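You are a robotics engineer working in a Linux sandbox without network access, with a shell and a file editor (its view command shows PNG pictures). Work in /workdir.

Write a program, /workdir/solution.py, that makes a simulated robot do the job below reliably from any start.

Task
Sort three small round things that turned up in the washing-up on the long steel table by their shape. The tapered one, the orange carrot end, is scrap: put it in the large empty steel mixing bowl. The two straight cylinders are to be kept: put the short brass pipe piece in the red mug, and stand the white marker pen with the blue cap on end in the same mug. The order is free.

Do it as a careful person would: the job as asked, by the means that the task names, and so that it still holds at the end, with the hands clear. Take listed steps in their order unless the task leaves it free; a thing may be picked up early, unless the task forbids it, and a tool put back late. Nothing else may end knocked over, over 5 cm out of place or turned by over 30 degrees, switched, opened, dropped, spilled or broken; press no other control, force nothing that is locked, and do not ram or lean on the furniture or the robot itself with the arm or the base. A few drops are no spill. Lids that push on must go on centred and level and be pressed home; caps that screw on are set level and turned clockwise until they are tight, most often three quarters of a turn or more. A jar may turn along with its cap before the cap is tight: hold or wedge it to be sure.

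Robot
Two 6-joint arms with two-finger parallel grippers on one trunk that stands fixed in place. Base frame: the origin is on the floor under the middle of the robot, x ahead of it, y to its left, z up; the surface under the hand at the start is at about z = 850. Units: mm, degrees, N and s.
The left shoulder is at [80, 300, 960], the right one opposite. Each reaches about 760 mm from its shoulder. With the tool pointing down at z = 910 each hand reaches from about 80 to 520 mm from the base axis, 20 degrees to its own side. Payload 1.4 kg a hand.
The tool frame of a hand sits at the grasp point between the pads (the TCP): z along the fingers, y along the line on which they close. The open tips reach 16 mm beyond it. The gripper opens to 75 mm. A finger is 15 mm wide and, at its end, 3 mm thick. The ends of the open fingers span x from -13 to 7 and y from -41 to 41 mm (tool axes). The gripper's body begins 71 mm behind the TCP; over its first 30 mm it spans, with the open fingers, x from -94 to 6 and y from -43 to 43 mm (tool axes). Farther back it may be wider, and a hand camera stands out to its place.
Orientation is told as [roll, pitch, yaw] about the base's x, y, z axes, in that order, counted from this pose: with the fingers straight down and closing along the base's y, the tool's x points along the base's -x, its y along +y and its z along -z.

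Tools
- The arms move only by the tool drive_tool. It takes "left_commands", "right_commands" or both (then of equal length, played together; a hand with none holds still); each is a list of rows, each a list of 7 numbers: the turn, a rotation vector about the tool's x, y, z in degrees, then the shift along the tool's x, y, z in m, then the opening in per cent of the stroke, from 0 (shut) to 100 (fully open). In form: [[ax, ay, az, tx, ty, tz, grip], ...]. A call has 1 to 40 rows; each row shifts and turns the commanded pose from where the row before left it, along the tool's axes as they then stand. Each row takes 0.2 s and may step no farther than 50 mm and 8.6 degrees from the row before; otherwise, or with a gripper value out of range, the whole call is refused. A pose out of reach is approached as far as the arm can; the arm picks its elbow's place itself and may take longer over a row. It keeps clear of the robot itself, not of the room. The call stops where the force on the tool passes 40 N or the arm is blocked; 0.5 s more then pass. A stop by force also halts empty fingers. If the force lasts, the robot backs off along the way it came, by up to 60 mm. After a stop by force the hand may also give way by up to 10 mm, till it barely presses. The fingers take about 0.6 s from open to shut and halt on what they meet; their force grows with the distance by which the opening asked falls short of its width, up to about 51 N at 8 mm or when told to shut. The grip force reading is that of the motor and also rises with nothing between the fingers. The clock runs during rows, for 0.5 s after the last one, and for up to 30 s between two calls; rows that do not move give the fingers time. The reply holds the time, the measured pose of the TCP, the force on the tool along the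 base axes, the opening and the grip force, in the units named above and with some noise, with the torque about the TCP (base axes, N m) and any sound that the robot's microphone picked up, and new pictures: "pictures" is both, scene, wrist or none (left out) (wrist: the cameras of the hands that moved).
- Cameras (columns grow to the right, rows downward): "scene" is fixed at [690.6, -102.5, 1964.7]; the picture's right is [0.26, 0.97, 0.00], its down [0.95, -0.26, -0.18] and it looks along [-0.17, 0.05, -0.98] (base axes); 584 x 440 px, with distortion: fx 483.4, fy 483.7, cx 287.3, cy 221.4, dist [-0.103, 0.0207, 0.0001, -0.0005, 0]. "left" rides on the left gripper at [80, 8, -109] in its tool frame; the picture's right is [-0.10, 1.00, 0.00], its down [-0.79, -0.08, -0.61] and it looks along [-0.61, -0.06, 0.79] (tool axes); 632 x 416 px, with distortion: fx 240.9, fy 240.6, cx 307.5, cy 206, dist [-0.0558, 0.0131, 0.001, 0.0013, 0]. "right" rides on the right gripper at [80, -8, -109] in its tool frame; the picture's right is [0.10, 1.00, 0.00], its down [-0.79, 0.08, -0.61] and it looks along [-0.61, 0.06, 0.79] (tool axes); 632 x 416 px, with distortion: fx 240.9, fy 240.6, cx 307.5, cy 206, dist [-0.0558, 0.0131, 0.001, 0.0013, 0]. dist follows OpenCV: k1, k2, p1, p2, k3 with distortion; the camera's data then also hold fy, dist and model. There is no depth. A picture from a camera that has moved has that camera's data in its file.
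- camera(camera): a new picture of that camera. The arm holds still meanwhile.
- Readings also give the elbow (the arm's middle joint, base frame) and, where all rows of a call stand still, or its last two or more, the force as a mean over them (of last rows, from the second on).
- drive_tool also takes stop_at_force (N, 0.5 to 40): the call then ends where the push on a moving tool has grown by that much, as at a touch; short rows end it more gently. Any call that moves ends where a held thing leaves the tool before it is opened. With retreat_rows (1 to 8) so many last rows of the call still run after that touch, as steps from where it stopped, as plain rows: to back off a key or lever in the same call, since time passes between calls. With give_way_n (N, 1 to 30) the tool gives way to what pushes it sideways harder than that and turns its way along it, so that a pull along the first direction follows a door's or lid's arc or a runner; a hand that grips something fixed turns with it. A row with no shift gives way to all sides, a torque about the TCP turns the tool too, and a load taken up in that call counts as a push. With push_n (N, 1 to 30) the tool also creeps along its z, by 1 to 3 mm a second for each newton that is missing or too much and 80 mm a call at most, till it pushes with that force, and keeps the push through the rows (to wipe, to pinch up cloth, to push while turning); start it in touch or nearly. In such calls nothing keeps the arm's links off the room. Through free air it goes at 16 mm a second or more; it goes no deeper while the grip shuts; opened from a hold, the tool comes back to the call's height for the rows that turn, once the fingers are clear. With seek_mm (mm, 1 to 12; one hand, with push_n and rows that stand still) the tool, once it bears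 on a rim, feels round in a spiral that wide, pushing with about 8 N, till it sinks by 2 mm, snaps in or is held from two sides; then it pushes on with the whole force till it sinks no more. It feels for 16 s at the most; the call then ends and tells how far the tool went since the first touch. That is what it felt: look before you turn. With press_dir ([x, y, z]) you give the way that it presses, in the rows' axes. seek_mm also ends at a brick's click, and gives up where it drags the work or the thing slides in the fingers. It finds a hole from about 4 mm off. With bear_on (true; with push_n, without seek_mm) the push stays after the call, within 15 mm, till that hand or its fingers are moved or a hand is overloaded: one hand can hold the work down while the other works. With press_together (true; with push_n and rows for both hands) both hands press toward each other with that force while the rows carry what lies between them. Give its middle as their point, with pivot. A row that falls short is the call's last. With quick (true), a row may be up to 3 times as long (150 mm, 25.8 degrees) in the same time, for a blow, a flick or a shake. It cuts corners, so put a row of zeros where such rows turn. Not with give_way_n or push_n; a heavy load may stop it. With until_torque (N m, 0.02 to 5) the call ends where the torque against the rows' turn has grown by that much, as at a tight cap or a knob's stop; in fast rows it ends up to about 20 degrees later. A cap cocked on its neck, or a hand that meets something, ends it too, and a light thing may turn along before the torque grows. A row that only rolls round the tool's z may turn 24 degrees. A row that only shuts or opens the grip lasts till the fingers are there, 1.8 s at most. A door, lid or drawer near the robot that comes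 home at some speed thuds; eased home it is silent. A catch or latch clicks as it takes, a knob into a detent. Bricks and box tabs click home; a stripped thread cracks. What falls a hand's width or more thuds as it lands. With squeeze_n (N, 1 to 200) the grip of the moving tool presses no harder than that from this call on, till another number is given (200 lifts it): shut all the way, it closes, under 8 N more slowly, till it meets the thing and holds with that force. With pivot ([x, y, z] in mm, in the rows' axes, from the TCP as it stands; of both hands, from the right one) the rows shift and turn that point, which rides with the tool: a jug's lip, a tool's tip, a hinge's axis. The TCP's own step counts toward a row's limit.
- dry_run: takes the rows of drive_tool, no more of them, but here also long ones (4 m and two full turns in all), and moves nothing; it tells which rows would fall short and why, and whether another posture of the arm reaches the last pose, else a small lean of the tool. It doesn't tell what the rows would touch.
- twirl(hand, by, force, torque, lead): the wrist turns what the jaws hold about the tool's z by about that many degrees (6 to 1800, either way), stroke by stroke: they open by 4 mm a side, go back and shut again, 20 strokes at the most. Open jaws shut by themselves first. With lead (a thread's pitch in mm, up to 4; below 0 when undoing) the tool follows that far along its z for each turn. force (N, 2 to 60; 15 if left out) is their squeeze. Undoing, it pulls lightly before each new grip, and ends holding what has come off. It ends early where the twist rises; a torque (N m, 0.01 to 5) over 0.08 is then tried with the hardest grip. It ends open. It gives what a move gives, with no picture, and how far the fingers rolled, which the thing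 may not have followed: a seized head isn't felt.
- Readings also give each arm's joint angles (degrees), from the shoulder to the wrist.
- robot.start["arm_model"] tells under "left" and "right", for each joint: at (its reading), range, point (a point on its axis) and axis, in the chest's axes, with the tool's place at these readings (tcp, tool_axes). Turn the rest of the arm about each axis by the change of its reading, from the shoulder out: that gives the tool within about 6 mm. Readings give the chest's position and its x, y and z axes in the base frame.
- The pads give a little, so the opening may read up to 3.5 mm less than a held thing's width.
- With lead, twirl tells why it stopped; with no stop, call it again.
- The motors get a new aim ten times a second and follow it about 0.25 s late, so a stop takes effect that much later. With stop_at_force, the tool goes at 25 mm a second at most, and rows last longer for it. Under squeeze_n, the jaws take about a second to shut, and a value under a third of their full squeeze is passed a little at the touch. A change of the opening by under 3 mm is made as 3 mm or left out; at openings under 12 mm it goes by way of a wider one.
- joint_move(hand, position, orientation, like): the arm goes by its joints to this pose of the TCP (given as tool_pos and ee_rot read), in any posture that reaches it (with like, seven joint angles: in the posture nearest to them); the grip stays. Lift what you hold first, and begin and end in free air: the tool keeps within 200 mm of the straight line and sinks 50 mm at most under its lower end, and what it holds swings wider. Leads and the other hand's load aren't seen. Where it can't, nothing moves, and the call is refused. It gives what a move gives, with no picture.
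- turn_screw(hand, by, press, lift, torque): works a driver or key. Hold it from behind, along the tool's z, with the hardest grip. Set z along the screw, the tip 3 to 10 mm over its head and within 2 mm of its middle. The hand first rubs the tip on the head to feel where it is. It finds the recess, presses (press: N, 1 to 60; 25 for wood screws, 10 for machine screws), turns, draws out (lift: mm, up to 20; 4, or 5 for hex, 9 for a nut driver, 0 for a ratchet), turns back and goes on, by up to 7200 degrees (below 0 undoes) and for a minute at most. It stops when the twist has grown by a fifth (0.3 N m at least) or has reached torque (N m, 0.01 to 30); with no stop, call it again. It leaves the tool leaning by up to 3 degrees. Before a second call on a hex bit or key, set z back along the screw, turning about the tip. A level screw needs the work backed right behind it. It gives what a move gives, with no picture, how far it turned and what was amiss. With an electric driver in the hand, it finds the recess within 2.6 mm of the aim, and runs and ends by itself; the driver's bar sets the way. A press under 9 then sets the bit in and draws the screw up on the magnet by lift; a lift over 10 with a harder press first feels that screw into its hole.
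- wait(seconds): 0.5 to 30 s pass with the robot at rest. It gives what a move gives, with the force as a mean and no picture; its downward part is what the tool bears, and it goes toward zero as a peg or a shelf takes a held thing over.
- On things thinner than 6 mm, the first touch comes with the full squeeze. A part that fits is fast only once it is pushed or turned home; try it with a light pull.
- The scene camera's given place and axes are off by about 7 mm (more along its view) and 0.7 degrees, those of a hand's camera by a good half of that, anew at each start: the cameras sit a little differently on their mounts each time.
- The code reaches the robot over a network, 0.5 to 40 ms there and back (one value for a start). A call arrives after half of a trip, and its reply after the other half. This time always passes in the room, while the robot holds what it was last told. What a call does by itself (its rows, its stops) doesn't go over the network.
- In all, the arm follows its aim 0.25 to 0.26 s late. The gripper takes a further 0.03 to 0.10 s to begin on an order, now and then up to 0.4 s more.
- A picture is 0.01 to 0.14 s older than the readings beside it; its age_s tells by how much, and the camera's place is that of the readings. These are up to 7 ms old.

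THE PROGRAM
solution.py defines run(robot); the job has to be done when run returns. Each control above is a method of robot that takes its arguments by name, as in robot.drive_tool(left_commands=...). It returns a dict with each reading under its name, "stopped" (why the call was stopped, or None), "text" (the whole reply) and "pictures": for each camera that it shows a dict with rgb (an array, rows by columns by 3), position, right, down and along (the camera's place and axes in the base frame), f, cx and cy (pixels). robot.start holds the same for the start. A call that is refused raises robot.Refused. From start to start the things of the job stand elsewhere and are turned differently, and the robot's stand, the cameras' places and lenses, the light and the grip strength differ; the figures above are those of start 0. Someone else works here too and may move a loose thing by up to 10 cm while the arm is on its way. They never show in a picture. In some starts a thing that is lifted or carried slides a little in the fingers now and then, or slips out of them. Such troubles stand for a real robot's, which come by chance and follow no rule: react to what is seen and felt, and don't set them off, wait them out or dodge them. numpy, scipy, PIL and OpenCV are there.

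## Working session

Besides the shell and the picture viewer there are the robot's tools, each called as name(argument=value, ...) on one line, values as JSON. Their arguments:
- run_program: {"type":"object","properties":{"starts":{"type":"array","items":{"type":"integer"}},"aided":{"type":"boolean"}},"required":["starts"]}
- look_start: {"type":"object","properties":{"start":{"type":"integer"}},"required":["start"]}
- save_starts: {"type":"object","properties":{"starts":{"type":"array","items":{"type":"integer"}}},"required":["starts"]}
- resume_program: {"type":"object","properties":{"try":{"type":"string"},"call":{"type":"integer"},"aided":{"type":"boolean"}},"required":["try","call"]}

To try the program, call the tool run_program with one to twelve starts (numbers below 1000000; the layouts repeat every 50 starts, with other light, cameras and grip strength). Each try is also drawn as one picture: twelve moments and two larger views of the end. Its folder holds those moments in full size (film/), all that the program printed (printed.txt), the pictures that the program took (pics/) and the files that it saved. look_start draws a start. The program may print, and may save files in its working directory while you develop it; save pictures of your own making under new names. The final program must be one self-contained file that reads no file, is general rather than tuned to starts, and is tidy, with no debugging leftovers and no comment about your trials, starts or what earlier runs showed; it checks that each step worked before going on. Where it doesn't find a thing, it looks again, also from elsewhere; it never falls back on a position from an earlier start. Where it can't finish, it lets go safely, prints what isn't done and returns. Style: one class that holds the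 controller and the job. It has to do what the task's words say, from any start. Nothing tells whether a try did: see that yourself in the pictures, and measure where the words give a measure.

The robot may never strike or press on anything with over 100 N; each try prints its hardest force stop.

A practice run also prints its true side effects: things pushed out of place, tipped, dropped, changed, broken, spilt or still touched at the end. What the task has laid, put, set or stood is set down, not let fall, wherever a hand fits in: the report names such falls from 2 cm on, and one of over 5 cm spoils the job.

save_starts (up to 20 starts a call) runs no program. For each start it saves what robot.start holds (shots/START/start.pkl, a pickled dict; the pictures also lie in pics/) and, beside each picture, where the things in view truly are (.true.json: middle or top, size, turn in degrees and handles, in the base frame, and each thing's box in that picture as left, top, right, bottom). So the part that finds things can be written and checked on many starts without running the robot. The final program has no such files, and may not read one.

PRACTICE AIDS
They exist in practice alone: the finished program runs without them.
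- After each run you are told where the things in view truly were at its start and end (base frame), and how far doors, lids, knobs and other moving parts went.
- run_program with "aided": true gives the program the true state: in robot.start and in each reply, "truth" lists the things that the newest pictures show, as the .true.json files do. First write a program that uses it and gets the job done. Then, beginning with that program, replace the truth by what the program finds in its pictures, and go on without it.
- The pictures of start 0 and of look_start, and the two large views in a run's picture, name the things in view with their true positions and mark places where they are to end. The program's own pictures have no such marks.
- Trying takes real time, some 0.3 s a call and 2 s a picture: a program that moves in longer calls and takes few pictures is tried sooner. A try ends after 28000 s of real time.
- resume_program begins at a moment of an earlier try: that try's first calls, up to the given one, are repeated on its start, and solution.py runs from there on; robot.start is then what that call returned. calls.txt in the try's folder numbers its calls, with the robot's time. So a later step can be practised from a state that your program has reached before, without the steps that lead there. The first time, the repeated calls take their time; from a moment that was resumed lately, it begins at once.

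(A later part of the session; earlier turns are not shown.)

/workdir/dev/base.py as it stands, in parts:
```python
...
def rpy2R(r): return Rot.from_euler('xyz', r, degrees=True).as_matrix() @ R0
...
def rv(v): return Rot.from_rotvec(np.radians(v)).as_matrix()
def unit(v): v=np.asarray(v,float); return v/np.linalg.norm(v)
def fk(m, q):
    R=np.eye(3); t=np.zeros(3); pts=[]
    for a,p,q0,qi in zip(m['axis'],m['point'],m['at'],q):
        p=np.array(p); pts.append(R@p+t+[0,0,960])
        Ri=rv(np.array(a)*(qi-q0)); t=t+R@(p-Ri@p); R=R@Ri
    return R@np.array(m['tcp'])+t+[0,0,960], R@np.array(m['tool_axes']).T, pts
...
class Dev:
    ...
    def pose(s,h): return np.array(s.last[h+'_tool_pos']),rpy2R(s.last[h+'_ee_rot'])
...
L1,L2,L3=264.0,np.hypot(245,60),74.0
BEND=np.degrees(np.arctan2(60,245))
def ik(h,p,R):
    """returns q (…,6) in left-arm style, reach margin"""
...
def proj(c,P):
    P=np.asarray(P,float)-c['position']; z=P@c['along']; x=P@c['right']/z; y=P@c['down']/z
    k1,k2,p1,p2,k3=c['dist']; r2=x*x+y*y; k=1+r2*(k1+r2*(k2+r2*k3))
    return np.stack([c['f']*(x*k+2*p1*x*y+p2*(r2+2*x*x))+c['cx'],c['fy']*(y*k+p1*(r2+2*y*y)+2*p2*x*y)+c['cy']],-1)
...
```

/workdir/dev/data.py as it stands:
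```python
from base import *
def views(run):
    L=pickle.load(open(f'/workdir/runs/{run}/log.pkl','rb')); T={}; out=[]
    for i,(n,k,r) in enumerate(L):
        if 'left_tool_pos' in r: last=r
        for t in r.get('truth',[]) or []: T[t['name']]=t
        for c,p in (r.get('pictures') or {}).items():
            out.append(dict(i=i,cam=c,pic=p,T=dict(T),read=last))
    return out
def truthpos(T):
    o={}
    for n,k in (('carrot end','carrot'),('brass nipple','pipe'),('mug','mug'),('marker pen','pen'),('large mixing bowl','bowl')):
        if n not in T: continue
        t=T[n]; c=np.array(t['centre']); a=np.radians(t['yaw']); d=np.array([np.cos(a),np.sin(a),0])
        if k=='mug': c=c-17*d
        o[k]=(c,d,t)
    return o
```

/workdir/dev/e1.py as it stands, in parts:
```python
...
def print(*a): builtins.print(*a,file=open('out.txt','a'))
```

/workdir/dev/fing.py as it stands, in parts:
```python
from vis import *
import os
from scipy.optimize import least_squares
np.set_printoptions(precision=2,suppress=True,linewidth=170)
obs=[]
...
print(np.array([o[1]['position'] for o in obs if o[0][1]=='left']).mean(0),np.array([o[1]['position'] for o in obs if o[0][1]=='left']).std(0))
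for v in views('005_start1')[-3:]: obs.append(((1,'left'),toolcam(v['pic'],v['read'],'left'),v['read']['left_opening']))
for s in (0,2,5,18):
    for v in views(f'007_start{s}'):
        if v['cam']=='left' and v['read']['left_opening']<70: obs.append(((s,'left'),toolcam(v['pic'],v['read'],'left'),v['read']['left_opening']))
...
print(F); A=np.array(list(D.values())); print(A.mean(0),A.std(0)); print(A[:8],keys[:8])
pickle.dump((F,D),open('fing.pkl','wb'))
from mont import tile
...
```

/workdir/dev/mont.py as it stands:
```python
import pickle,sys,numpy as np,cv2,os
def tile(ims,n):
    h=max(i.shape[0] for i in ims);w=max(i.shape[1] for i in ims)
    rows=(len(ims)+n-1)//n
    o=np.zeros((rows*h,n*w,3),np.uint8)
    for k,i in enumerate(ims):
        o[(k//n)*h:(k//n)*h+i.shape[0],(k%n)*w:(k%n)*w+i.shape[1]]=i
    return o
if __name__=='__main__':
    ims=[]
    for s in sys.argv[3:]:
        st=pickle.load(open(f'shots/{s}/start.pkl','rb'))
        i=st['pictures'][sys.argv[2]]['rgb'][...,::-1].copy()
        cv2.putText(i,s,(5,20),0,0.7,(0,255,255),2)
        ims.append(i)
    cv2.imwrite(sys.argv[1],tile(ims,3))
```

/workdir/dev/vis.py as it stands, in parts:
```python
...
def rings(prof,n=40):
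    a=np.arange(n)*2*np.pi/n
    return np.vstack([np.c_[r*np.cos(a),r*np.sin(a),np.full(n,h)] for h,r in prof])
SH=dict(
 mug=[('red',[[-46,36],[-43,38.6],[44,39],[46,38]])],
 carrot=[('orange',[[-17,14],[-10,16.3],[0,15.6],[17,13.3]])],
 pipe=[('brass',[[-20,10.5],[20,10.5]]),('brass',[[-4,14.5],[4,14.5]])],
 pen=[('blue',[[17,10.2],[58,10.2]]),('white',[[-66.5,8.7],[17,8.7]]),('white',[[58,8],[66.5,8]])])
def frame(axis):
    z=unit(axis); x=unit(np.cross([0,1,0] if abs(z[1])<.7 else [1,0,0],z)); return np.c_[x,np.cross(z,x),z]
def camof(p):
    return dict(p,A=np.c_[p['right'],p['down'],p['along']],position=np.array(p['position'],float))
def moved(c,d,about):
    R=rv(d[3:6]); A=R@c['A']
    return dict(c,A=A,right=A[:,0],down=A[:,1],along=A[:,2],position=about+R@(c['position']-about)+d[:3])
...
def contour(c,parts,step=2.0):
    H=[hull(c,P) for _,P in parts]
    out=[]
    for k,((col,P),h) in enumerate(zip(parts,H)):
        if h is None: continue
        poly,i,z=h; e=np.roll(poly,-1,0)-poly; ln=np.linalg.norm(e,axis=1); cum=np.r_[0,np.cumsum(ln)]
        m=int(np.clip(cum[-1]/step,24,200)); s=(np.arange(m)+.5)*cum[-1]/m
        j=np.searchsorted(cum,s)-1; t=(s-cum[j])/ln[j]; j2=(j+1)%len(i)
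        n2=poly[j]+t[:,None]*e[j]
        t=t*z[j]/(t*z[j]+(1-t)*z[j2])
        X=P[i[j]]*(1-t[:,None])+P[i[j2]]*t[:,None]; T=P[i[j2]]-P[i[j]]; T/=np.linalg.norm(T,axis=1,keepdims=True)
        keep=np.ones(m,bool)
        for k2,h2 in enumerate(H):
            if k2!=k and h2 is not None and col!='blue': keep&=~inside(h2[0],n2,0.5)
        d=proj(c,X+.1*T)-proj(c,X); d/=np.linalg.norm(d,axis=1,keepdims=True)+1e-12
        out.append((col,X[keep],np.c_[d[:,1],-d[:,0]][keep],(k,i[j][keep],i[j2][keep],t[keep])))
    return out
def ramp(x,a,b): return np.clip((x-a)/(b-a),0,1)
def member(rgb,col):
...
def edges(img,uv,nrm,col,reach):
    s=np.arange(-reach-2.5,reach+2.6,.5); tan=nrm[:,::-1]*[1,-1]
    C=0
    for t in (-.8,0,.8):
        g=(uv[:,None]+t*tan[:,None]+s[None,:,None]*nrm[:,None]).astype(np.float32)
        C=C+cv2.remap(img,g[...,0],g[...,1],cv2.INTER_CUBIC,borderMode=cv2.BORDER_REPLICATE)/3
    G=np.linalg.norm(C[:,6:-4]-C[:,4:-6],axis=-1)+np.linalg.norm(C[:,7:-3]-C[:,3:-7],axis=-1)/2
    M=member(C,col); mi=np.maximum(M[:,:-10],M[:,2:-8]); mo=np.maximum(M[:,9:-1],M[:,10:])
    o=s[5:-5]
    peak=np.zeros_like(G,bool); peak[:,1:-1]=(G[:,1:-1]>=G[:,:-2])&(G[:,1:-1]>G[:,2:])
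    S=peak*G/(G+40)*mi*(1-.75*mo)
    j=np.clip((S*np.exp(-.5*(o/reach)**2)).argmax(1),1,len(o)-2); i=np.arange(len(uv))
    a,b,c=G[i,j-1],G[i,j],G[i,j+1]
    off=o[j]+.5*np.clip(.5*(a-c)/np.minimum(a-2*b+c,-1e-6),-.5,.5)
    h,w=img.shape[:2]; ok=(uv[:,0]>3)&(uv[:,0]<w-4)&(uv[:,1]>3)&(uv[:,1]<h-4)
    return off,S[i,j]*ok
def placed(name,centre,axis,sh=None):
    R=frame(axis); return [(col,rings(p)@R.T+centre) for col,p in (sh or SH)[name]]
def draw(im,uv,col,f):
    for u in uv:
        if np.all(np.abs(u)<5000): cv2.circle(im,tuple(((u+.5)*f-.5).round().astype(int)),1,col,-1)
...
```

```bash
cd /workdir/dev; cat >> vis.py <<'E'
def feature(img,col):
    r,g,b=img[...,0],img[...,1],img[...,2]
    if col=='white': F=img.mean(2)
    else: F=member(img,col)*{'red':r-g,'orange':r-b,'brass':r-b,'blue':b-r}[col]
    F=cv2.GaussianBlur(F.astype(np.float32),(0,0),1.0)
    return cv2.Sobel(F,-1,1,0)/8,cv2.Sobel(F,-1,0,1)/8
def slide(G,c,cont,radius,step=1.5):
    a=np.arange(-radius,radius+.1,step); S=np.stack(np.meshgrid(a,a),-1).reshape(-1,2); sc=0; n=0
    for col,X,nr,_ in cont:
        k=max(1,len(X)//40); X=X[::k]; nr=nr[::k]
        if len(X)==0: continue
        u=(proj(c,X)[None]+S[:,None]).astype(np.float32); gx,gy=G[col]
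        e=-(cv2.remap(gx,u[...,0],u[...,1],1)*nr[:,0]+cv2.remap(gy,u[...,0],u[...,1],1)*nr[:,1])
        e=np.maximum(e,-.5*e) if col=='white' else np.maximum(e,0)
        sc=sc+(e/(e+12)).sum(1)*k; n+=len(X)*k
    return S,sc/max(n,1)
FING=np.array([[8.55,25.86,-63.08],[7.93,6.65,-15.01],[7.55,2.,12.75],[5.6,0,14.43],[-4.47,0,13.7],[-17.51,0,-1.46],[-40.98,1.28,-28.1]])
def hidden(ct,X,op):
    """ct camera in tool frame, X tool frame points"""
    hid=np.zeros(len(X),bool); o=ct['position']
    for sg in (-1,1):
        P=np.array([[10,-1,17],[10,4,17],[-6,-1,17],[-6,4,17],[11,27,-60],[11,-1,-60],[-75,-1,-60],[-75,27,-60]],float)+[0,op/2,0]
        E=ConvexHull(P*[1,sg,1]).equations; a=E[:,:3]@o+E[:,3]; b=(X-o)@E[:,:3].T
        t=-a/np.where(abs(b)<1e-9,1e-9,b); lo=np.where(b<0,t,0).max(1); hi=np.where(b>0,t,1).min(1); hid|=lo<hi
    d=X-o; zz=o[2]+d[:,2]*(12-o[0])/np.minimum(d[:,0],-1e-6)
    return hid|((d[:,0]<0)&(zz<-50))
def mounted(c,t,R):
    A=R@c['A']; return dict(c,A=A,right=A[:,0],down=A[:,1],along=A[:,2],position=R@c['position']+t)
def toolcam(p,r,h):
    c=camof(p); t=np.array(r[h+'_tool_pos']); R=rpy2R(r[h+'_ee_rot']); A=R.T@c['A']
    return dict(c,A=A,right=A[:,0],down=A[:,1],along=A[:,2],position=R.T@(c['position']-t))
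E
cat > err.py <<'E'
from vis import *
import sys
from mont import tile
np.set_printoptions(precision=1,suppress=True,linewidth=170)
_,D=pickle.load(open('fing.pkl','rb'))
OUT=[]; ims=[]
for s in (0,2,5,18):
    V=[v for v in views(f'007_start{s}') if v['cam']=='left']
    c0=toolcam(V[0]['pic'],V[0]['read'],'left'); ct=moved(c0,D[(s,'left')],c0['position']); e=None
    for v in V[1:]:
        r=v['read']
        if r['left_opening']<70: continue
        t=np.array(r['left_tool_pos']); R=rpy2R(r['left_ee_rot']); img=v['pic']['rgb'].astype(np.float32); P=truthpos(v['T'])
        O={k:(P[k][0],P[k][1] if k=='pen' else np.array([0,0,1.])) for k in SH}
        cam=lambda e: mounted(ct,t+e[:3],rv(e[3:])@R)
        if e is None:
            e=np.zeros(6); G={k:feature(img,k) for k in ('red','orange','brass','blue','white')}; c=cam(e); prs=[]
            for k in O:
                S,sc=slide(G,c,contour(c,placed(k,*O[k])),50); prs.append((O[k][0],proj(c,O[k][0])+S[sc.argmax()]))
            from scipy.optimize import least_squares
            e=least_squares(lambda e:np.r_[np.concatenate([(proj(cam(e),X)-u)/3 for X,u in prs]),e/[8,8,8,4,4,4]],e,loss='cauchy').x
        e0=e.copy()
        for reach in (12,8,5,3,2,2):
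            c=cam(e); M=[]
            for k in O:
                for col,X,n,ix in contour(c,placed(k,*O[k])):
                    if len(X)==0: continue
                    uv=proj(c,X); off,w=edges(img,uv,n,col,reach); w=w*~hidden(ct,(X-t-e[:3])@(rv(e[3:])@R),75)*(abs((X-c['position'])@c['A'][:,:2]).max(1)<1.6*((X-c['position'])@c['along']))
                    M.append((X,uv+off[:,None]*n,n,w,k,ix))
            X,U,Nn,W=[np.concatenate([m[j] for m in M]) for j in range(4)]
            f=lambda e:((proj(cam(e),X)-U)*Nn).sum(1)
            for _ in range(4):
                r0=f(e); J=np.stack([(f(e+.01*d)-r0)/.01 for d in np.eye(6)],1); w=W/(1+(r0/max(.6,reach/4))**2)/4
                Pr=np.diag(1/np.array([10,10,10,3,3,3.])**2); H=J.T@(w[:,None]*J)+Pr; e=e-np.linalg.solve(H,J.T@(w*r0)+Pr@(e-e0))
        q=np.array(r['left_joint angles'])[[0,1,3,4,5,6]]
        if len(sys.argv)>1: print(s,v['i'],'t',e[:3],'rot(tool)',R.T@e[3:],'q',q.round(),'sd',np.sqrt(np.diag(np.linalg.inv(H)))[[2,5]],round(float(np.median(abs(r0[W>.3]))),2))
        OUT.append((s,v['i'],t,R,q,e,H,ct,O))
        if v['i'] in (5,12) and s in (2,18,5):
            im=cv2.resize(v['pic']['rgb'][0:260,100:520,::-1],None,fx=1.5,fy=1.5,interpolation=cv2.INTER_CUBIC); uv=proj(cam(e),X)-[100,0]
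            draw(im,uv[W>.2],(0,255,0),1.5); draw(im,uv[W<=.2],(255,0,255),1.5); ims.append(im)
pickle.dump(OUT,open('err.pkl','wb')); cv2.imwrite('m1.png',tile(ims,3))
E
python3 err.py v | awk '$1!=0 || NR%2==0' | awk '$2<21'
```

```text
0 7 t [ 2.9 -3.1 -1.1] rot(tool) [-3.6  0.9  3.9] q [28. 28. 72. 40. 90.  0.] sd [0.5 0.3] 0.33
0 9 t [-1.3 -4.2 -1.4] rot(tool) [-1.9  1.   3.1] q [28. 50. 46. 30. 90.  0.] sd [1.7 2.7] 0.23
0 11 t [ 3.3 -3.3 -1.2] rot(tool) [-4.   0.7  3.5] q [31. 36. 57. 62. 90. -0.] sd [1.  0.4] 0.29
0 13 t [ 2.9 -2.4  0.2] rot(tool) [-3.4  0.2  3.4] q [ 8. 29. 63. 68. 90.  0.] sd [3.  0.7] 0.38
0 15 t [ 1.6  0.9 -2.1] rot(tool) [-2.  -0.7  4.3] q [ 8. 34. 61. 61. 90.  0.] sd [1.8 0.4] 0.35
0 17 t [ 2.2  2.2 -2.8] rot(tool) [-1.6 -1.   4.3] q [ 8. 34. 60. 61. 90.  0.] sd [1.9 0.4] 0.41
2 6 t [ 0.2 -2.3  0.9] rot(tool) [-1.7 -3.1  1.9] q [23. 22. 69. 69. 90.  0.] sd [3.1 0.4] 0.36
2 7 t [ 1.2 -3.7  0. ] rot(tool) [-1.8 -3.3  2.1] q [23. 28. 66. 62. 90.  0.] sd [1.5 0.3] 0.41
2 8 t [ 2.1 -3.4  2.3] rot(tool) [-1.6 -3.3  2.3] q [23. 14. 90. 36. 90.  0.] sd [1.3 0.3] 0.44
2 9 t [-0.8 -2.7  2.6] rot(tool) [-0.2 -3.5  1.7] q [ 26.  32.  61.  54. 105.  24.] sd [0.9 0.2] 0.31
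2 10 t [-1.1 -6.1  3.2] rot(tool) [-2.8 -1.7  3. ] q [ 20.  33.  61.  54.  75. -23.] sd [1.1 0.2] 0.34
2 11 t [-5.8 -2.1  6.5] rot(tool) [-2.5 -2.8  1.6] q [23. 32. 69. 30. 90. -0.] sd [1.9 0.9] 0.38
2 12 t [-4.8 -1.8  7.8] rot(tool) [-2.7 -2.1  1. ] q [23. 32. 75. 18. 90. -0.] sd [1.2 0.7] 0.31
2 13 t [-5.4 -1.6  8.3] rot(tool) [-2.8 -2.   1. ] q [23. 32. 83.  2. 90.  0.] sd [0.8 0.6] 0.32
2 14 t [-0.1 -3.6  2.7] rot(tool) [-1.7 -3.   2.1] q [23. 31. 65. 49. 90. -0.] sd [1.  0.2] 0.43
2 15 t [ 0.  -3.5  1.5] rot(tool) [-1.7 -3.1  2. ] q [23. 22. 77. 56. 90. -0.] sd [2.1 0.3] 0.4
2 16 t [-1.2 -2.2  3.6] rot(tool) [-1.7 -3.3  2.2] q [ 23.   6. 109.  21.  90.   0.] sd [1.5 0.3] 0.39
2 17 t [ 0.  -2.6  0.1] rot(tool) [-1.2 -2.7  1.9] q [12. 28. 64. 67. 90.  0.] sd [1.6 0.2] 0.34
2 18 t [-0.9 -4.3  1.1] rot(tool) [-1.5 -3.   2.1] q [11. 32. 63. 59. 90.  0.] sd [0.9 0.2] 0.4
2 19 t [-0.3 -3.4  1.2] rot(tool) [-1.7 -3.   2. ] q [23. 29. 65. 61. 90.  0.] sd [1.5 0.3] 0.39
2 20 t [-0.4 -3.2  1.3] rot(tool) [-1.7 -2.9  1.9] q [23. 29. 65. 61. 90.  0.] sd [1.5 0.3] 0.39
5 6 t [ 2.5  4.  -7.3] rot(tool) [-1.   2.3  3.3] q [23. 33. 53. 74. 91.  1.] sd [1.1 0.4] 0.42
5 7 t [ 3.1  7.7 -6.9] rot(tool) [0.2 2.7 3.7] q [23. 40. 44. 70. 90.  0.] sd [0.8 0.4] 0.43
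5 8 t [ 3.9  7.2 -8.7] rot(tool) [0.9 3.1 3.8] q [23. 24. 78. 39. 90.  0.] sd [0.8 0.5] 0.39
5 9 t [ 1.   7.3 -8.2] rot(tool) [-0.8  2.6  4.4] q [ 26.  46.  38.  63. 105.  23.] sd [1.1 0.4] 0.42
5 10 t [  3.4   5.7 -11. ] rot(tool) [2.9 2.1 3.1] q [ 21.  47.  36.  64.  75. -23.] sd [0.7 0.6] 0.3
5 11 t [  2.6   7.6 -10.4] rot(tool) [1.6 4.2 4.6] q [23. 44. 49. 38. 90. -0.] sd [1.8 2.9] 0.41
5 12 t [  3.7   5.3 -11.2] rot(tool) [1.6 6.  5.3] q [23. 44. 57. 25. 90. -0.] sd [1.2 2.9] 0.44
5 13 t [  5.1   4.5 -15.1] rot(tool) [2.  7.4 5.5] q [23. 43. 68.  8. 90. -0.] sd [0.7 2.9] 0.14
5 14 t [ 2.9  6.  -8.9] rot(tool) [0.  3.2 3.6] q [23. 43. 45. 57. 90.  0.] sd [0.6 0.5] 0.31
5 15 t [-0.7  5.  -9.9] rot(tool) [0.4 2.9 3.8] q [16. 49. 32. 73. 90. -0.] sd [0.7 0.3] 0.38
5 16 t [  4.    3.8 -11.6] rot(tool) [1.  2.8 3.7] q [16. 25. 85. 26. 90.  0.] sd [0.5 0.4] 0.38
5 17 t [ 3.4 -0.8 -5.4] rot(tool) [-0.2  2.9  4. ] q [ 6. 21. 77. 63. 90.  0.] sd [2.9 0.5] 0.3
5 18 t [ 2.2 -2.5 -5.1] rot(tool) [-0.4  3.   3.8] q [ 5. 24. 76. 55. 90.  0.] sd [1.8 0.4] 0.4
5 19 t [ 5.5 -4.1 -5.6] rot(tool) [2.9 1.7 2.8] q [  3.  34.  58.  77.  73. -60.] sd [1.9 0.2] 0.32
5 20 t [  5.6  -0.3 -10.8] rot(tool) [-1.8 -1.1  4.4] q [  7.  34.  58.  77. 107.  60.] sd [3.7 1. ] 0.46
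18 6 t [-0.5 -0.5 -1.3] rot(tool) [-1.6 -3.1 -0.2] q [22. 26. 64. 70. 90.  0.] sd [2.1 0.5] 0.5
18 7 t [-2.  -0.6 -0.2] rot(tool) [-1.4 -3.2 -0.1] q [22. 33. 58. 65. 90.  0.] sd [1.3 0.4] 0.51
18 8 t [-1.9 -1.3  2.5] rot(tool) [-1.6 -2.6 -0.1] q [22. 18. 86. 36. 90.  0.] sd [0.9 0.4] 0.53
18 9 t [-2.2 -1.5  2.9] rot(tool) [-0.2 -3.1 -0.4] q [ 25.  38.  53.  57. 105.  23.] sd [0.7 0.4] 0.5
18 10 t [-0.6 -3.2  2.4] rot(tool) [-2.  -1.2  0.8] q [ 19.  38.  52.  58.  75. -23.] sd [0.8 0.4] 0.44
18 11 t [ 2.3 -5.8  1.5] rot(tool) [-2.1 -2.9  1.2] q [22. 36. 62. 32. 90. -0.] sd [1.1 2.9] 0.39
18 12 t [ 0.  -3.5  4.9] rot(tool) [-1.3 -0.6  0.7] q [22. 36. 68. 20. 90. -0.] sd [0.8 2.9] 0.25
18 13 t [-3.9 -2.8  5.5] rot(tool) [-1.  -0.7  0.9] q [22. 36. 77.  5. 90. -0.] sd [0.6 2.9] 0.36
18 14 t [-1.4 -1.9  3.6] rot(tool) [-1.5 -2.3  0.5] q [22. 35. 59. 51. 90. -0.] sd [0.6 0.5] 0.32
18 15 t [-1.7 -1.9  0.1] rot(tool) [-2.1 -3.  -0. ] q [24. 31. 65. 59. 90. -0.] sd [1.2 0.4] 0.42
18 16 t [-1.7 -3.5  3.6] rot(tool) [-2.4 -2.3 -0.1] q [ 24.  13. 101.  22.  90.  -0.] sd [0.7 0.4] 0.5
18 17 t [-3.  -4.5  0.3] rot(tool) [-2.2 -2.8 -0.2] q [17. 22. 73. 64. 90.  0.] sd [3.2 0.5] 0.29
18 18 t [-3.6 -2.9 -0.4] rot(tool) [-1.6 -3.5 -0. ] q [17. 26. 73. 56. 90.  0.] sd [2.2 0.4] 0.36
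18 19 t [ 1.7 -5.6 -1.5] rot(tool) [-2.3  0.3  1.5] q [ 15.  38.  53.  79.  73. -60.] sd [1.9 0.3] 0.33
18 20 t [-1.2 -1.8  1.1] rot(tool) [ 1.1 -2.9 -0.4] q [ 18.  38.  52.  80. 107.  60.] sd [1.7 0.5] 0.43
```

View /workdir/dev/m1.png

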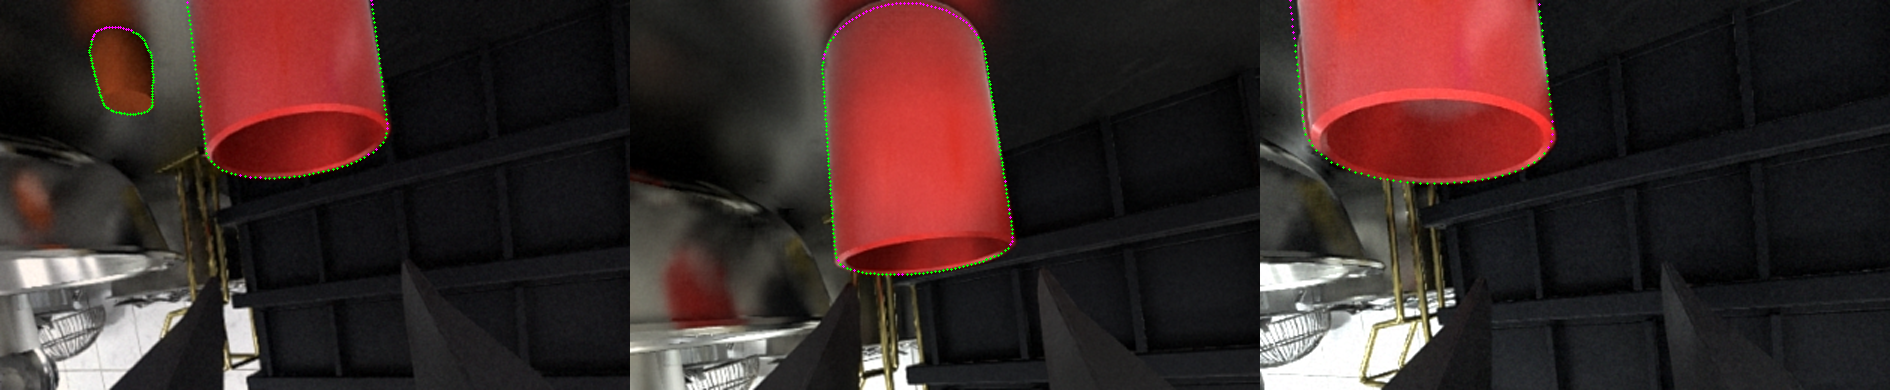

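```bash
cd /workdir/dev; python3 - <<'E'
s=open('vis.py').read()
s=s.replace("if k2!=k and h2 is not None and col!='blue': keep","if k2!=k and h2 is not None and col not in('blue','hole') and parts[k2][0]!='hole': keep")
s=s.replace("        if h is None: continue\n        poly,i,z=h;","        if h is None: continue\n        if col=='hole' and unit(np.cross(P[10]-P[0],P[20]-P[0]))@unit(c['position']-P.mean(0))<.15: continue\n        poly,i,z=h;")
s=s.replace("    M=member(C,col); mi=","    if col=='hole':\n        Y=C[...,0]+10; M=None; mi=ramp(Y[:,8:-2]/Y[:,2:-8],1.05,1.4); mo=0\n    else: M=member(C,col); mi=")
s=s.replace("    if col=='white': F=img.mean(2)","    if col=='white': F=img.mean(2)\n    elif col=='hole': F=-r*ramp(r-b,0,30)")
s=s.replace("mug=[('red',[[-46,36],[-43,38.6],[44,39],[46,38]])]","mug=[('red',[[-46,36],[-41,38.6],[44,39],[46,38]]),('hole',[[46,35]])]")
s=s.replace("('brass',[[-4,14.5],[4,14.5]])]","('brass',[[-4,14.5],[4,14.5]]),('hole',[[20,7.5]])]")
s=s.replace("def frame(axis)","import os\nif os.path.exists('/workdir/dev/sh.pkl'): SH=pickle.load(open('/workdir/dev/sh.pkl','rb'))\ndef frame(axis)")
open('vis.py','w').write(s)
s=open('err.py').read().replace("'blue','white')}","'blue','white','hole')}"); open('err.py','w').write(s)
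E
cat > shp.py <<'E'
from vis import *
import copy
np.set_printoptions(precision=1,suppress=True,linewidth=170)
OUT=pickle.load(open('err.pkl','rb'))
VV={s:{v['i']:v for v in views(f'007_start{s}') if v['cam']=='left'} for s in (0,2,5,18)}
idx=[(k,a,b,c) for k in SH for a,(col,p) in enumerate(SH[k]) for b in range(len(p)) for c in (0,1)]
def mk(x):
    S=copy.deepcopy(SH)
    for (k,a,b,c),v in zip(idx,x): S[k][a][1][b][c]+=v
    return S
x=np.zeros(len(idx)); E=[o[5].copy() for o in OUT]
for it in range(5):
    S=mk(x); HH=np.eye(len(x))/2.**2; gg=x/2.**2; back=[]
    for o,e in zip(OUT,E):
        s,i,t,R,q,_,_,ct,O=o; img=VV[s][i]['pic']['rgb'].astype(np.float32); cam=lambda e: mounted(ct,t+e[:3],rv(e[3:])@R); c=cam(e)
        Js=[];Je=[];rr=[];ww=[]
        for k in O:
            for col,X,n,(a,i1,i2,tt) in contour(c,placed(k,*O[k],S)):
                if len(X)==0: continue
                uv=proj(c,X); off,w=edges(img,uv,n,col,2.5); w=w*~hidden(ct,(X-t-e[:3])@(rv(e[3:])@R),75)*(abs((X-c['position'])@c['A'][:,:2]).max(1)<1.6*((X-c['position'])@c['along']))
                f=lambda c,X:((proj(c,X)-uv)*n).sum(1)
                Je.append(np.stack([f(cam(e+.01*d),X)/.01 for d in np.eye(6)],1)); J=np.zeros((len(X),len(x)))
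                ax=O[k][1]; rad=X-O[k][0]; rad-=np.outer(rad@ax,ax); rad/=np.linalg.norm(rad,axis=1,keepdims=True)
                dh=f(c,X+.01*ax)/.01; dr=f(c,X+.01*rad)/.01
                for b in range(len(S[k][a][1])):
                    wt=(i1//40==b)*(1-tt)+(i2//40==b)*tt; J[:,idx.index((k,a,b,0))]=wt*dh; J[:,idx.index((k,a,b,1))]=wt*dr
                Js.append(J); rr.append(-off); ww.append(w/(1+(off/.7)**2)/4)
        Js,Je,rr,ww=map(np.concatenate,(Js,Je,rr,ww))
        Hee=Je.T@(ww[:,None]*Je)+np.diag(1/np.array([5,5,5,1,1,1.])**2); Hes=Je.T@(ww[:,None]*Js); ge=Je.T@(ww*rr); K=np.linalg.solve(Hee,Hes)
        HH+=Js.T@(ww[:,None]*Js)-Hes.T@K; gg+=Js.T@(ww*rr)-K.T@ge; back.append((np.linalg.solve(Hee,ge),K))
    dx=-np.linalg.solve(HH,gg); x+=dx
    E=[e-a-K@dx for e,(a,K) in zip(E,back)]
S=mk(x)
for k in S: print(k,[(c,np.round(p,1).tolist()) for c,p in S[k]])
pickle.dump(S,open('sh.pkl','wb'))
E
rm -f sh.pkl; python3 err.py; python3 shp.py; python3 err.py; python3 shp.py; python3 err.py
cat > em.py <<'E'
from vis import *
np.set_printoptions(precision=1,suppress=True,linewidth=170)
OUT=pickle.load(open('err.pkl','rb'))
m=pickle.load(open('../shots/0/start.pkl','rb'))['arm_model']['left']
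def jac(q):
    q7=np.insert(q,2,0); p,R,_=fk(m,q7); J=[]
    for j in (0,1,3,4,5,6):
        d=q7.copy(); d[j]+=.01; p2,R2,_=fk(m,d); J.append(np.r_[p2-p,Rot.from_matrix(R2@R.T).as_rotvec(degrees=True)]/.01)
    return np.array(J).T
def design(kind,o):
    J=jac(o[4]); R=o[3]; I=np.vstack([np.eye(3),np.zeros((3,3))]); Tl=np.vstack([R,np.zeros((3,3))]); Tr=np.vstack([np.zeros((3,3)),R])
    B=dict(q=(J,[3]*6),t=(I,[6]*3),T=(Tl,[6]*3),R=(Tr,[3]*3),r=(np.vstack([np.zeros((3,3)),np.eye(3)]),[3]*3),s=(J*(o[4]-[20,30,65,55,90,0])/60,[1.5]*6),g=(J[:,1:4]*J[2,1:4]/np.array([10,8,4]),[1]*3))
    return np.hstack([B[k][0] for k in kind]),np.concatenate([B[k][1] for k in kind])
for kind in ('tr','TR','q','qt','qT','qtT','qtTR','qTs','qtTs','qTg','qtTRsg'):
    line=kind+': '
    for s in (0,2,5,18):
        O=[o for o in OUT if o[0]==s]; H=0;g=0;L=[]
        for o in O:
            A,sd=design(kind,o); W=np.linalg.inv(np.linalg.inv(o[6])+np.diag([.7,.7,.7,.2,.2,.2])**2); H=H+A.T@W@A; g=g+A.T@W@o[5]; L.append((A,W,o[5]))
        x=np.linalg.solve(H+np.diag(1/np.array(sd,float)**2),g); chi=np.mean([(e-A@x)@W@(e-A@x) for A,W,e in L])
        line+=f' chi {chi:.1f}'+(str(x) if kind in('qT','qt') else '')
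    print(line)
E
python3 em.py
```

```text
mug [('red', [[-44.7, 35.4], [-41.2, 36.2], [45.2, 39.2], [47.2, 37.1]]), ('hole', [[45.5, 35.1]])]
carrot [('orange', [[-15.2, 14.4], [-9.7, 15.6], [-1.1, 15.9], [17.4, 13.6]])]
pipe [('brass', [[-20.8, 10.4], [19.6, 10.6]]), ('brass', [[-3.6, 14.8], [2.3, 14.8]]), ('hole', [[19.3, 7.2]])]
pen [('blue', [[19.1, 10.5], [58.1, 10.6]]), ('white', [[-65.6, 9.5], [17.1, 9.5]]), ('white', [[58.1, 8.6], [65.6, 7.6]])]
mug [('red', [[-44.5, 35.4], [-41.2, 36.1], [45.3, 39.2], [47.4, 37.0]]), ('hole', [[45.6, 35.2]])]
carrot [('orange', [[-14.6, 14.6], [-9.4, 15.6], [-1.7, 15.9], [17.4, 13.6]])]
pipe [('brass', [[-20.8, 10.3], [19.6, 10.6]]), ('brass', [[-3.7, 14.8], [1.0, 15.2]]), ('hole', [[19.3, 7.2]])]
pen [('blue', [[19.2, 10.5], [58.1, 10.6]]), ('white', [[-65.7, 9.5], [17.1, 9.5]]), ('white', [[58.1, 8.4], [65.3, 7.7]])]
tr:  chi 21.6 chi 15.3 chi 40.4 chi 9.1
TR:  chi 14.4 chi 13.5 chi 37.3 chi 17.0
q:  chi 8.7 chi 12.5 chi 14.1 chi 10.1
qt:  chi 8.3[ 1.5  0.2  0.4 -0.5  3.6 -2.9  1.4 -0.7  1.8] chi 3.4[  0.1  -0.9   0.4  -2.7   1.8  -2.  -11.4  -5.5  -6.6] chi 8.3[-0.3  0.3 -0.8  2.9  0.4 -3.5  7.  -5.6 -6.4] chi 4.1[ 0.  -0.9  0.6 -2.4  1.8 -0.  -9.5 -4.8 -5.2]
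qT:  chi 7.1[ 1.2  0.8 -0.5 -0.5  3.5 -3.1  0.9 -2.5 -3.1] chi 8.7[ 0.6 -2.3  3.1 -4.   1.9 -1.7  4.3 -4.8  1.3] chi 13.3[-0.2  1.9 -1.6  2.   0.3 -3.4 -1.7 -1.4 -0.4] chi 9.1[ 0.9 -2.4  3.4 -3.4  1.9  0.7  2.   0.8  1.9]
qtT:  chi 4.9 chi 2.7 chi 5.6 chi 3.5
qtTR:  chi 4.9 chi 2.2 chi 4.9 chi 2.5
qTs:  chi 4.6 chi 3.5 chi 4.3 chi 4.4
qtTs:  chi 4.6 chi 1.0 chi 3.6 chi 2.0
qTg:  chi 6.6 chi 7.0 chi 11.7 chi 5.9
qtTRsg:  chi 4.6 chi 1.0 chi 3.4 chi 1.5
```

```bash
cd /workdir/dev
cat >> base.py <<'E'
def fkq(h,q):
    q=np.radians(q); az,q2,q3,q4,q5,q6=np.moveaxis(q,-1,0); o=0*az
    u=np.stack([np.cos(az),np.sin(az),o],-1); n=np.stack([-np.sin(az),np.cos(az),o],-1); up=np.array([0,0,1.])
    d=lambda a: np.cos(a)[...,None]*u+np.sin(a)[...,None]*up
    a1=np.pi/2-q2; f=a1-q3; el=f-q4
    W=np.array([60,300 if h=='left' else -300,960])+20*u+L1*d(a1)+L2*d(f+np.radians(BEND))+L3*d(el)
    z=np.cos(q5)[...,None]*d(el)+np.sin(q5)[...,None]*n; x0=-d(el+np.pi/2); y0=np.cross(z,x0)
    x=np.cos(q6)[...,None]*x0+np.sin(q6)[...,None]*y0
    return W+166.3*z+44*x,np.stack([x,np.cross(z,x),z],-1)
E
cat > fr.py <<'E'
from base import *
np.set_printoptions(precision=2,suppress=True,linewidth=170)
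q=np.array([10,20,70,40,25,33.]); print(ik('left',*fkq('left',q)))
A=[]
for s in (0,2,5,18):
    L=pickle.load(open(f'../runs/007_start{s}/log.pkl','rb')); cmd=None; rows=[]
    for n,k,r in L:
        if n=='joint_move' and k['hand']=='left': cmd=[np.array(k['position']),rpy2R(k['orientation'])]; prev=ik('left',*cmd)[0]; continue
        if cmd is None or 'left_commands' not in k: continue
        for row in k['left_commands']:
            before=ik('left',*cmd)[0]; cmd=[cmd[0]+cmd[1]@np.array(row[3:6])*1000,cmd[1]@rv(row[:3])]; now=ik('left',*cmd)[0]
            if abs(now-before).max()>1e-3: d=now-before
        qm=ik('left',r['left_tool_pos'],rpy2R(r['left_ee_rot']))[0]
        if abs(now-prev).max()>1e-3:
            rows.append((now-prev,d,qm-now,now))
            if s==5: print((now-prev).round(1),(qm-now))
        prev=now
    D,d,E,Q=map(np.array,zip(*rows)); out=[]
    for j in range(6):
        ok=(abs(D[:,j])>2.5)&(D[:,j]*d[:,j]>0); p=E[ok&(D[:,j]>0),j]; m=E[ok&(D[:,j]<0),j]
        out.append(f'{p.mean():.2f}±{p.std():.2f}/{m.mean():.2f}±{m.std():.2f}')
    print(s,' '.join(out))
E
python3 fr.py 2>/dev/null
```

```text
(array([10., 20., 70., 40., 25., 33.]), np.float64(60.90032488004101))
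0 -0.11±0.00/0.11±0.06 -0.49±0.32/0.53±0.23 0.19±0.55/0.62±0.60 -0.56±0.47/0.53±0.42 nan±nan/nan±nan nan±nan/nan±nan
2 -0.26±0.05/0.17±0.11 -0.69±0.20/0.80±0.04 -0.47±0.16/0.44±0.47 -0.50±0.21/0.35±0.29 -0.26±0.16/0.29±0.00 -0.29±0.00/0.15±0.03
[-42.8  53.9 -45.3   6.3   2.6  -3.7] [-0.02 -0.69  0.81 -0.61  0.63 -0.61]
[ 0.   7.7 -6.9 -5.8 -0.   0. ] [-0.09 -0.5  -0.55  0.65  0.34 -0.29]
[ -0.  -18.2  33.9 -30.7   0.   -0. ] [-0.    1.1  -1.    0.8   0.18 -0.1 ]
[ -2.9  25.3 -43.7  26.7  15.6 -23.5] [ 0.08 -1.76  3.12 -1.67 -0.17  0.04]
[  5.8   0.   -0.    0.  -31.2  46.9] [-0.23 -0.92  0.62 -0.51  0.31 -0.35]
[ -2.9  -4.8  14.7 -28.1  15.6 -23.5] [ 0.33  0.91 -0.71  1.   -0.35  0.4 ]
[  0.    0.1   7.7 -12.8  -0.   -0. ] [ 0.33  0.92 -0.39  0.97 -0.3   0.3 ]
[  0.   -1.1  10.3 -16.2   0.    0. ] [ 0.2   1.03 -0.4   0.37  0.29  0.23]
[ -0.    0.9 -23.4  49.5   0.   -0. ] [ 0.01 -0.55  0.09  0.06  0.21 -0.02]
[  7.6   8.1 -15.8  17.7   0.   -0. ] [ 0.02 -2.09  3.09 -1.7   0.07  0.07]
[  0.  -26.9  56.2 -49.2  -0.    0. ] [0.12 0.74 0.23 0.13 0.05 0.05]
[10.8 -4.9 -7.9 37.8  0.   0. ] [-0.68  1.22 -0.07 -0.55  0.17 -0.5 ]
[-0.   4.1 -0.1 -9.   0.  -0. ] [-0.45 -0.03 -0.7   0.64  0.12 -0.27]
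[  1.8  11.4 -19.   22.9 -17.5  60.3] [-0.04 -0.42  0.19 -0.13  0.2  -0.1 ]
[  -3.6    0.     0.    -0.    35.1 -120.6] [ 0.16 -0.5   0.19  0.03 -0.27  0.  ]
[-16.6   6.  -12.9  -8.4 -17.5  60.3] [ 0.03 -0.28 -0.17 -0.04  0.36 -0.54]
[ 0.   0.2 -0.7  0.5  0.   0. ] [ 0.04 -0.42  0.07 -0.14  0.35 -0.53]
[ 0.   0.2 -0.7  0.5  0.   0. ] [ 0.   -0.8   0.86 -0.56  0.37 -0.56]
[ 0.   0.2 -0.7  0.5  0.   0. ] [ 0.03 -1.01  1.38 -0.86  0.36 -0.54]
[ 0.   0.2 -0.8  0.5  0.   0. ] [-0.01 -0.54  0.32 -0.38  0.38 -0.58]
5 -0.30±0.29/0.12±0.12 -0.82±0.72/1.02±0.20 -0.46±0.41/0.81±1.37 -0.77±0.69/0.65±0.29 -0.26±0.07/0.29±0.07 -0.33±0.18/0.15±0.18
18 -0.15±0.05/0.23±0.06 -0.62±0.27/0.68±0.08 -0.21±0.25/0.61±0.46 -0.59±0.23/0.31±0.31 -0.52±0.04/0.20±0.23 -0.18±0.06/0.44±0.10
```

```bash
cd /workdir/dev
python3 - <<'E'
from vis import *
from mont import tile
OUT=pickle.load(open('err.pkl','rb')); ims=[]
prof=[[0,118],[8,136],[25,149],[55,160],[85,167],[108,172],[116,185]]
for s,i in ((5,6),(2,8)):
    o=[o for o in OUT if o[0]==s and o[1]==i][0]; v=[v for v in views(f'007_start{s}') if v['cam']=='left' and v['i']==i][0]
    _,_,t,R,q,e,H,ct,O=o; c=mounted(ct,t+e[:3],rv(e[3:])@R); b=truthpos(v['T'])['bowl'][0]*[1,1,0]+[0,0,850]
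    im=cv2.resize((255*(v['pic']['rgb'][60:330,0:330,::-1]/255.)**.7).astype(np.uint8),None,fx=2.4,fy=2.4,interpolation=cv2.INTER_CUBIC)
    draw(im,proj(c,rings(prof,60)+b)-[0,60],(0,0,255),2.4)
    for dx,col in ((-128,(0,255,0)),(152,(0,255,255))): draw(im,proj(c,b+np.c_[np.full(60,dx),np.linspace(100,600,60),np.zeros(60)])-[0,60],col,2.4)
    ims.append(im)
cv2.imwrite('m1.png',tile(ims,2))
E
```

```text
(no output)
```

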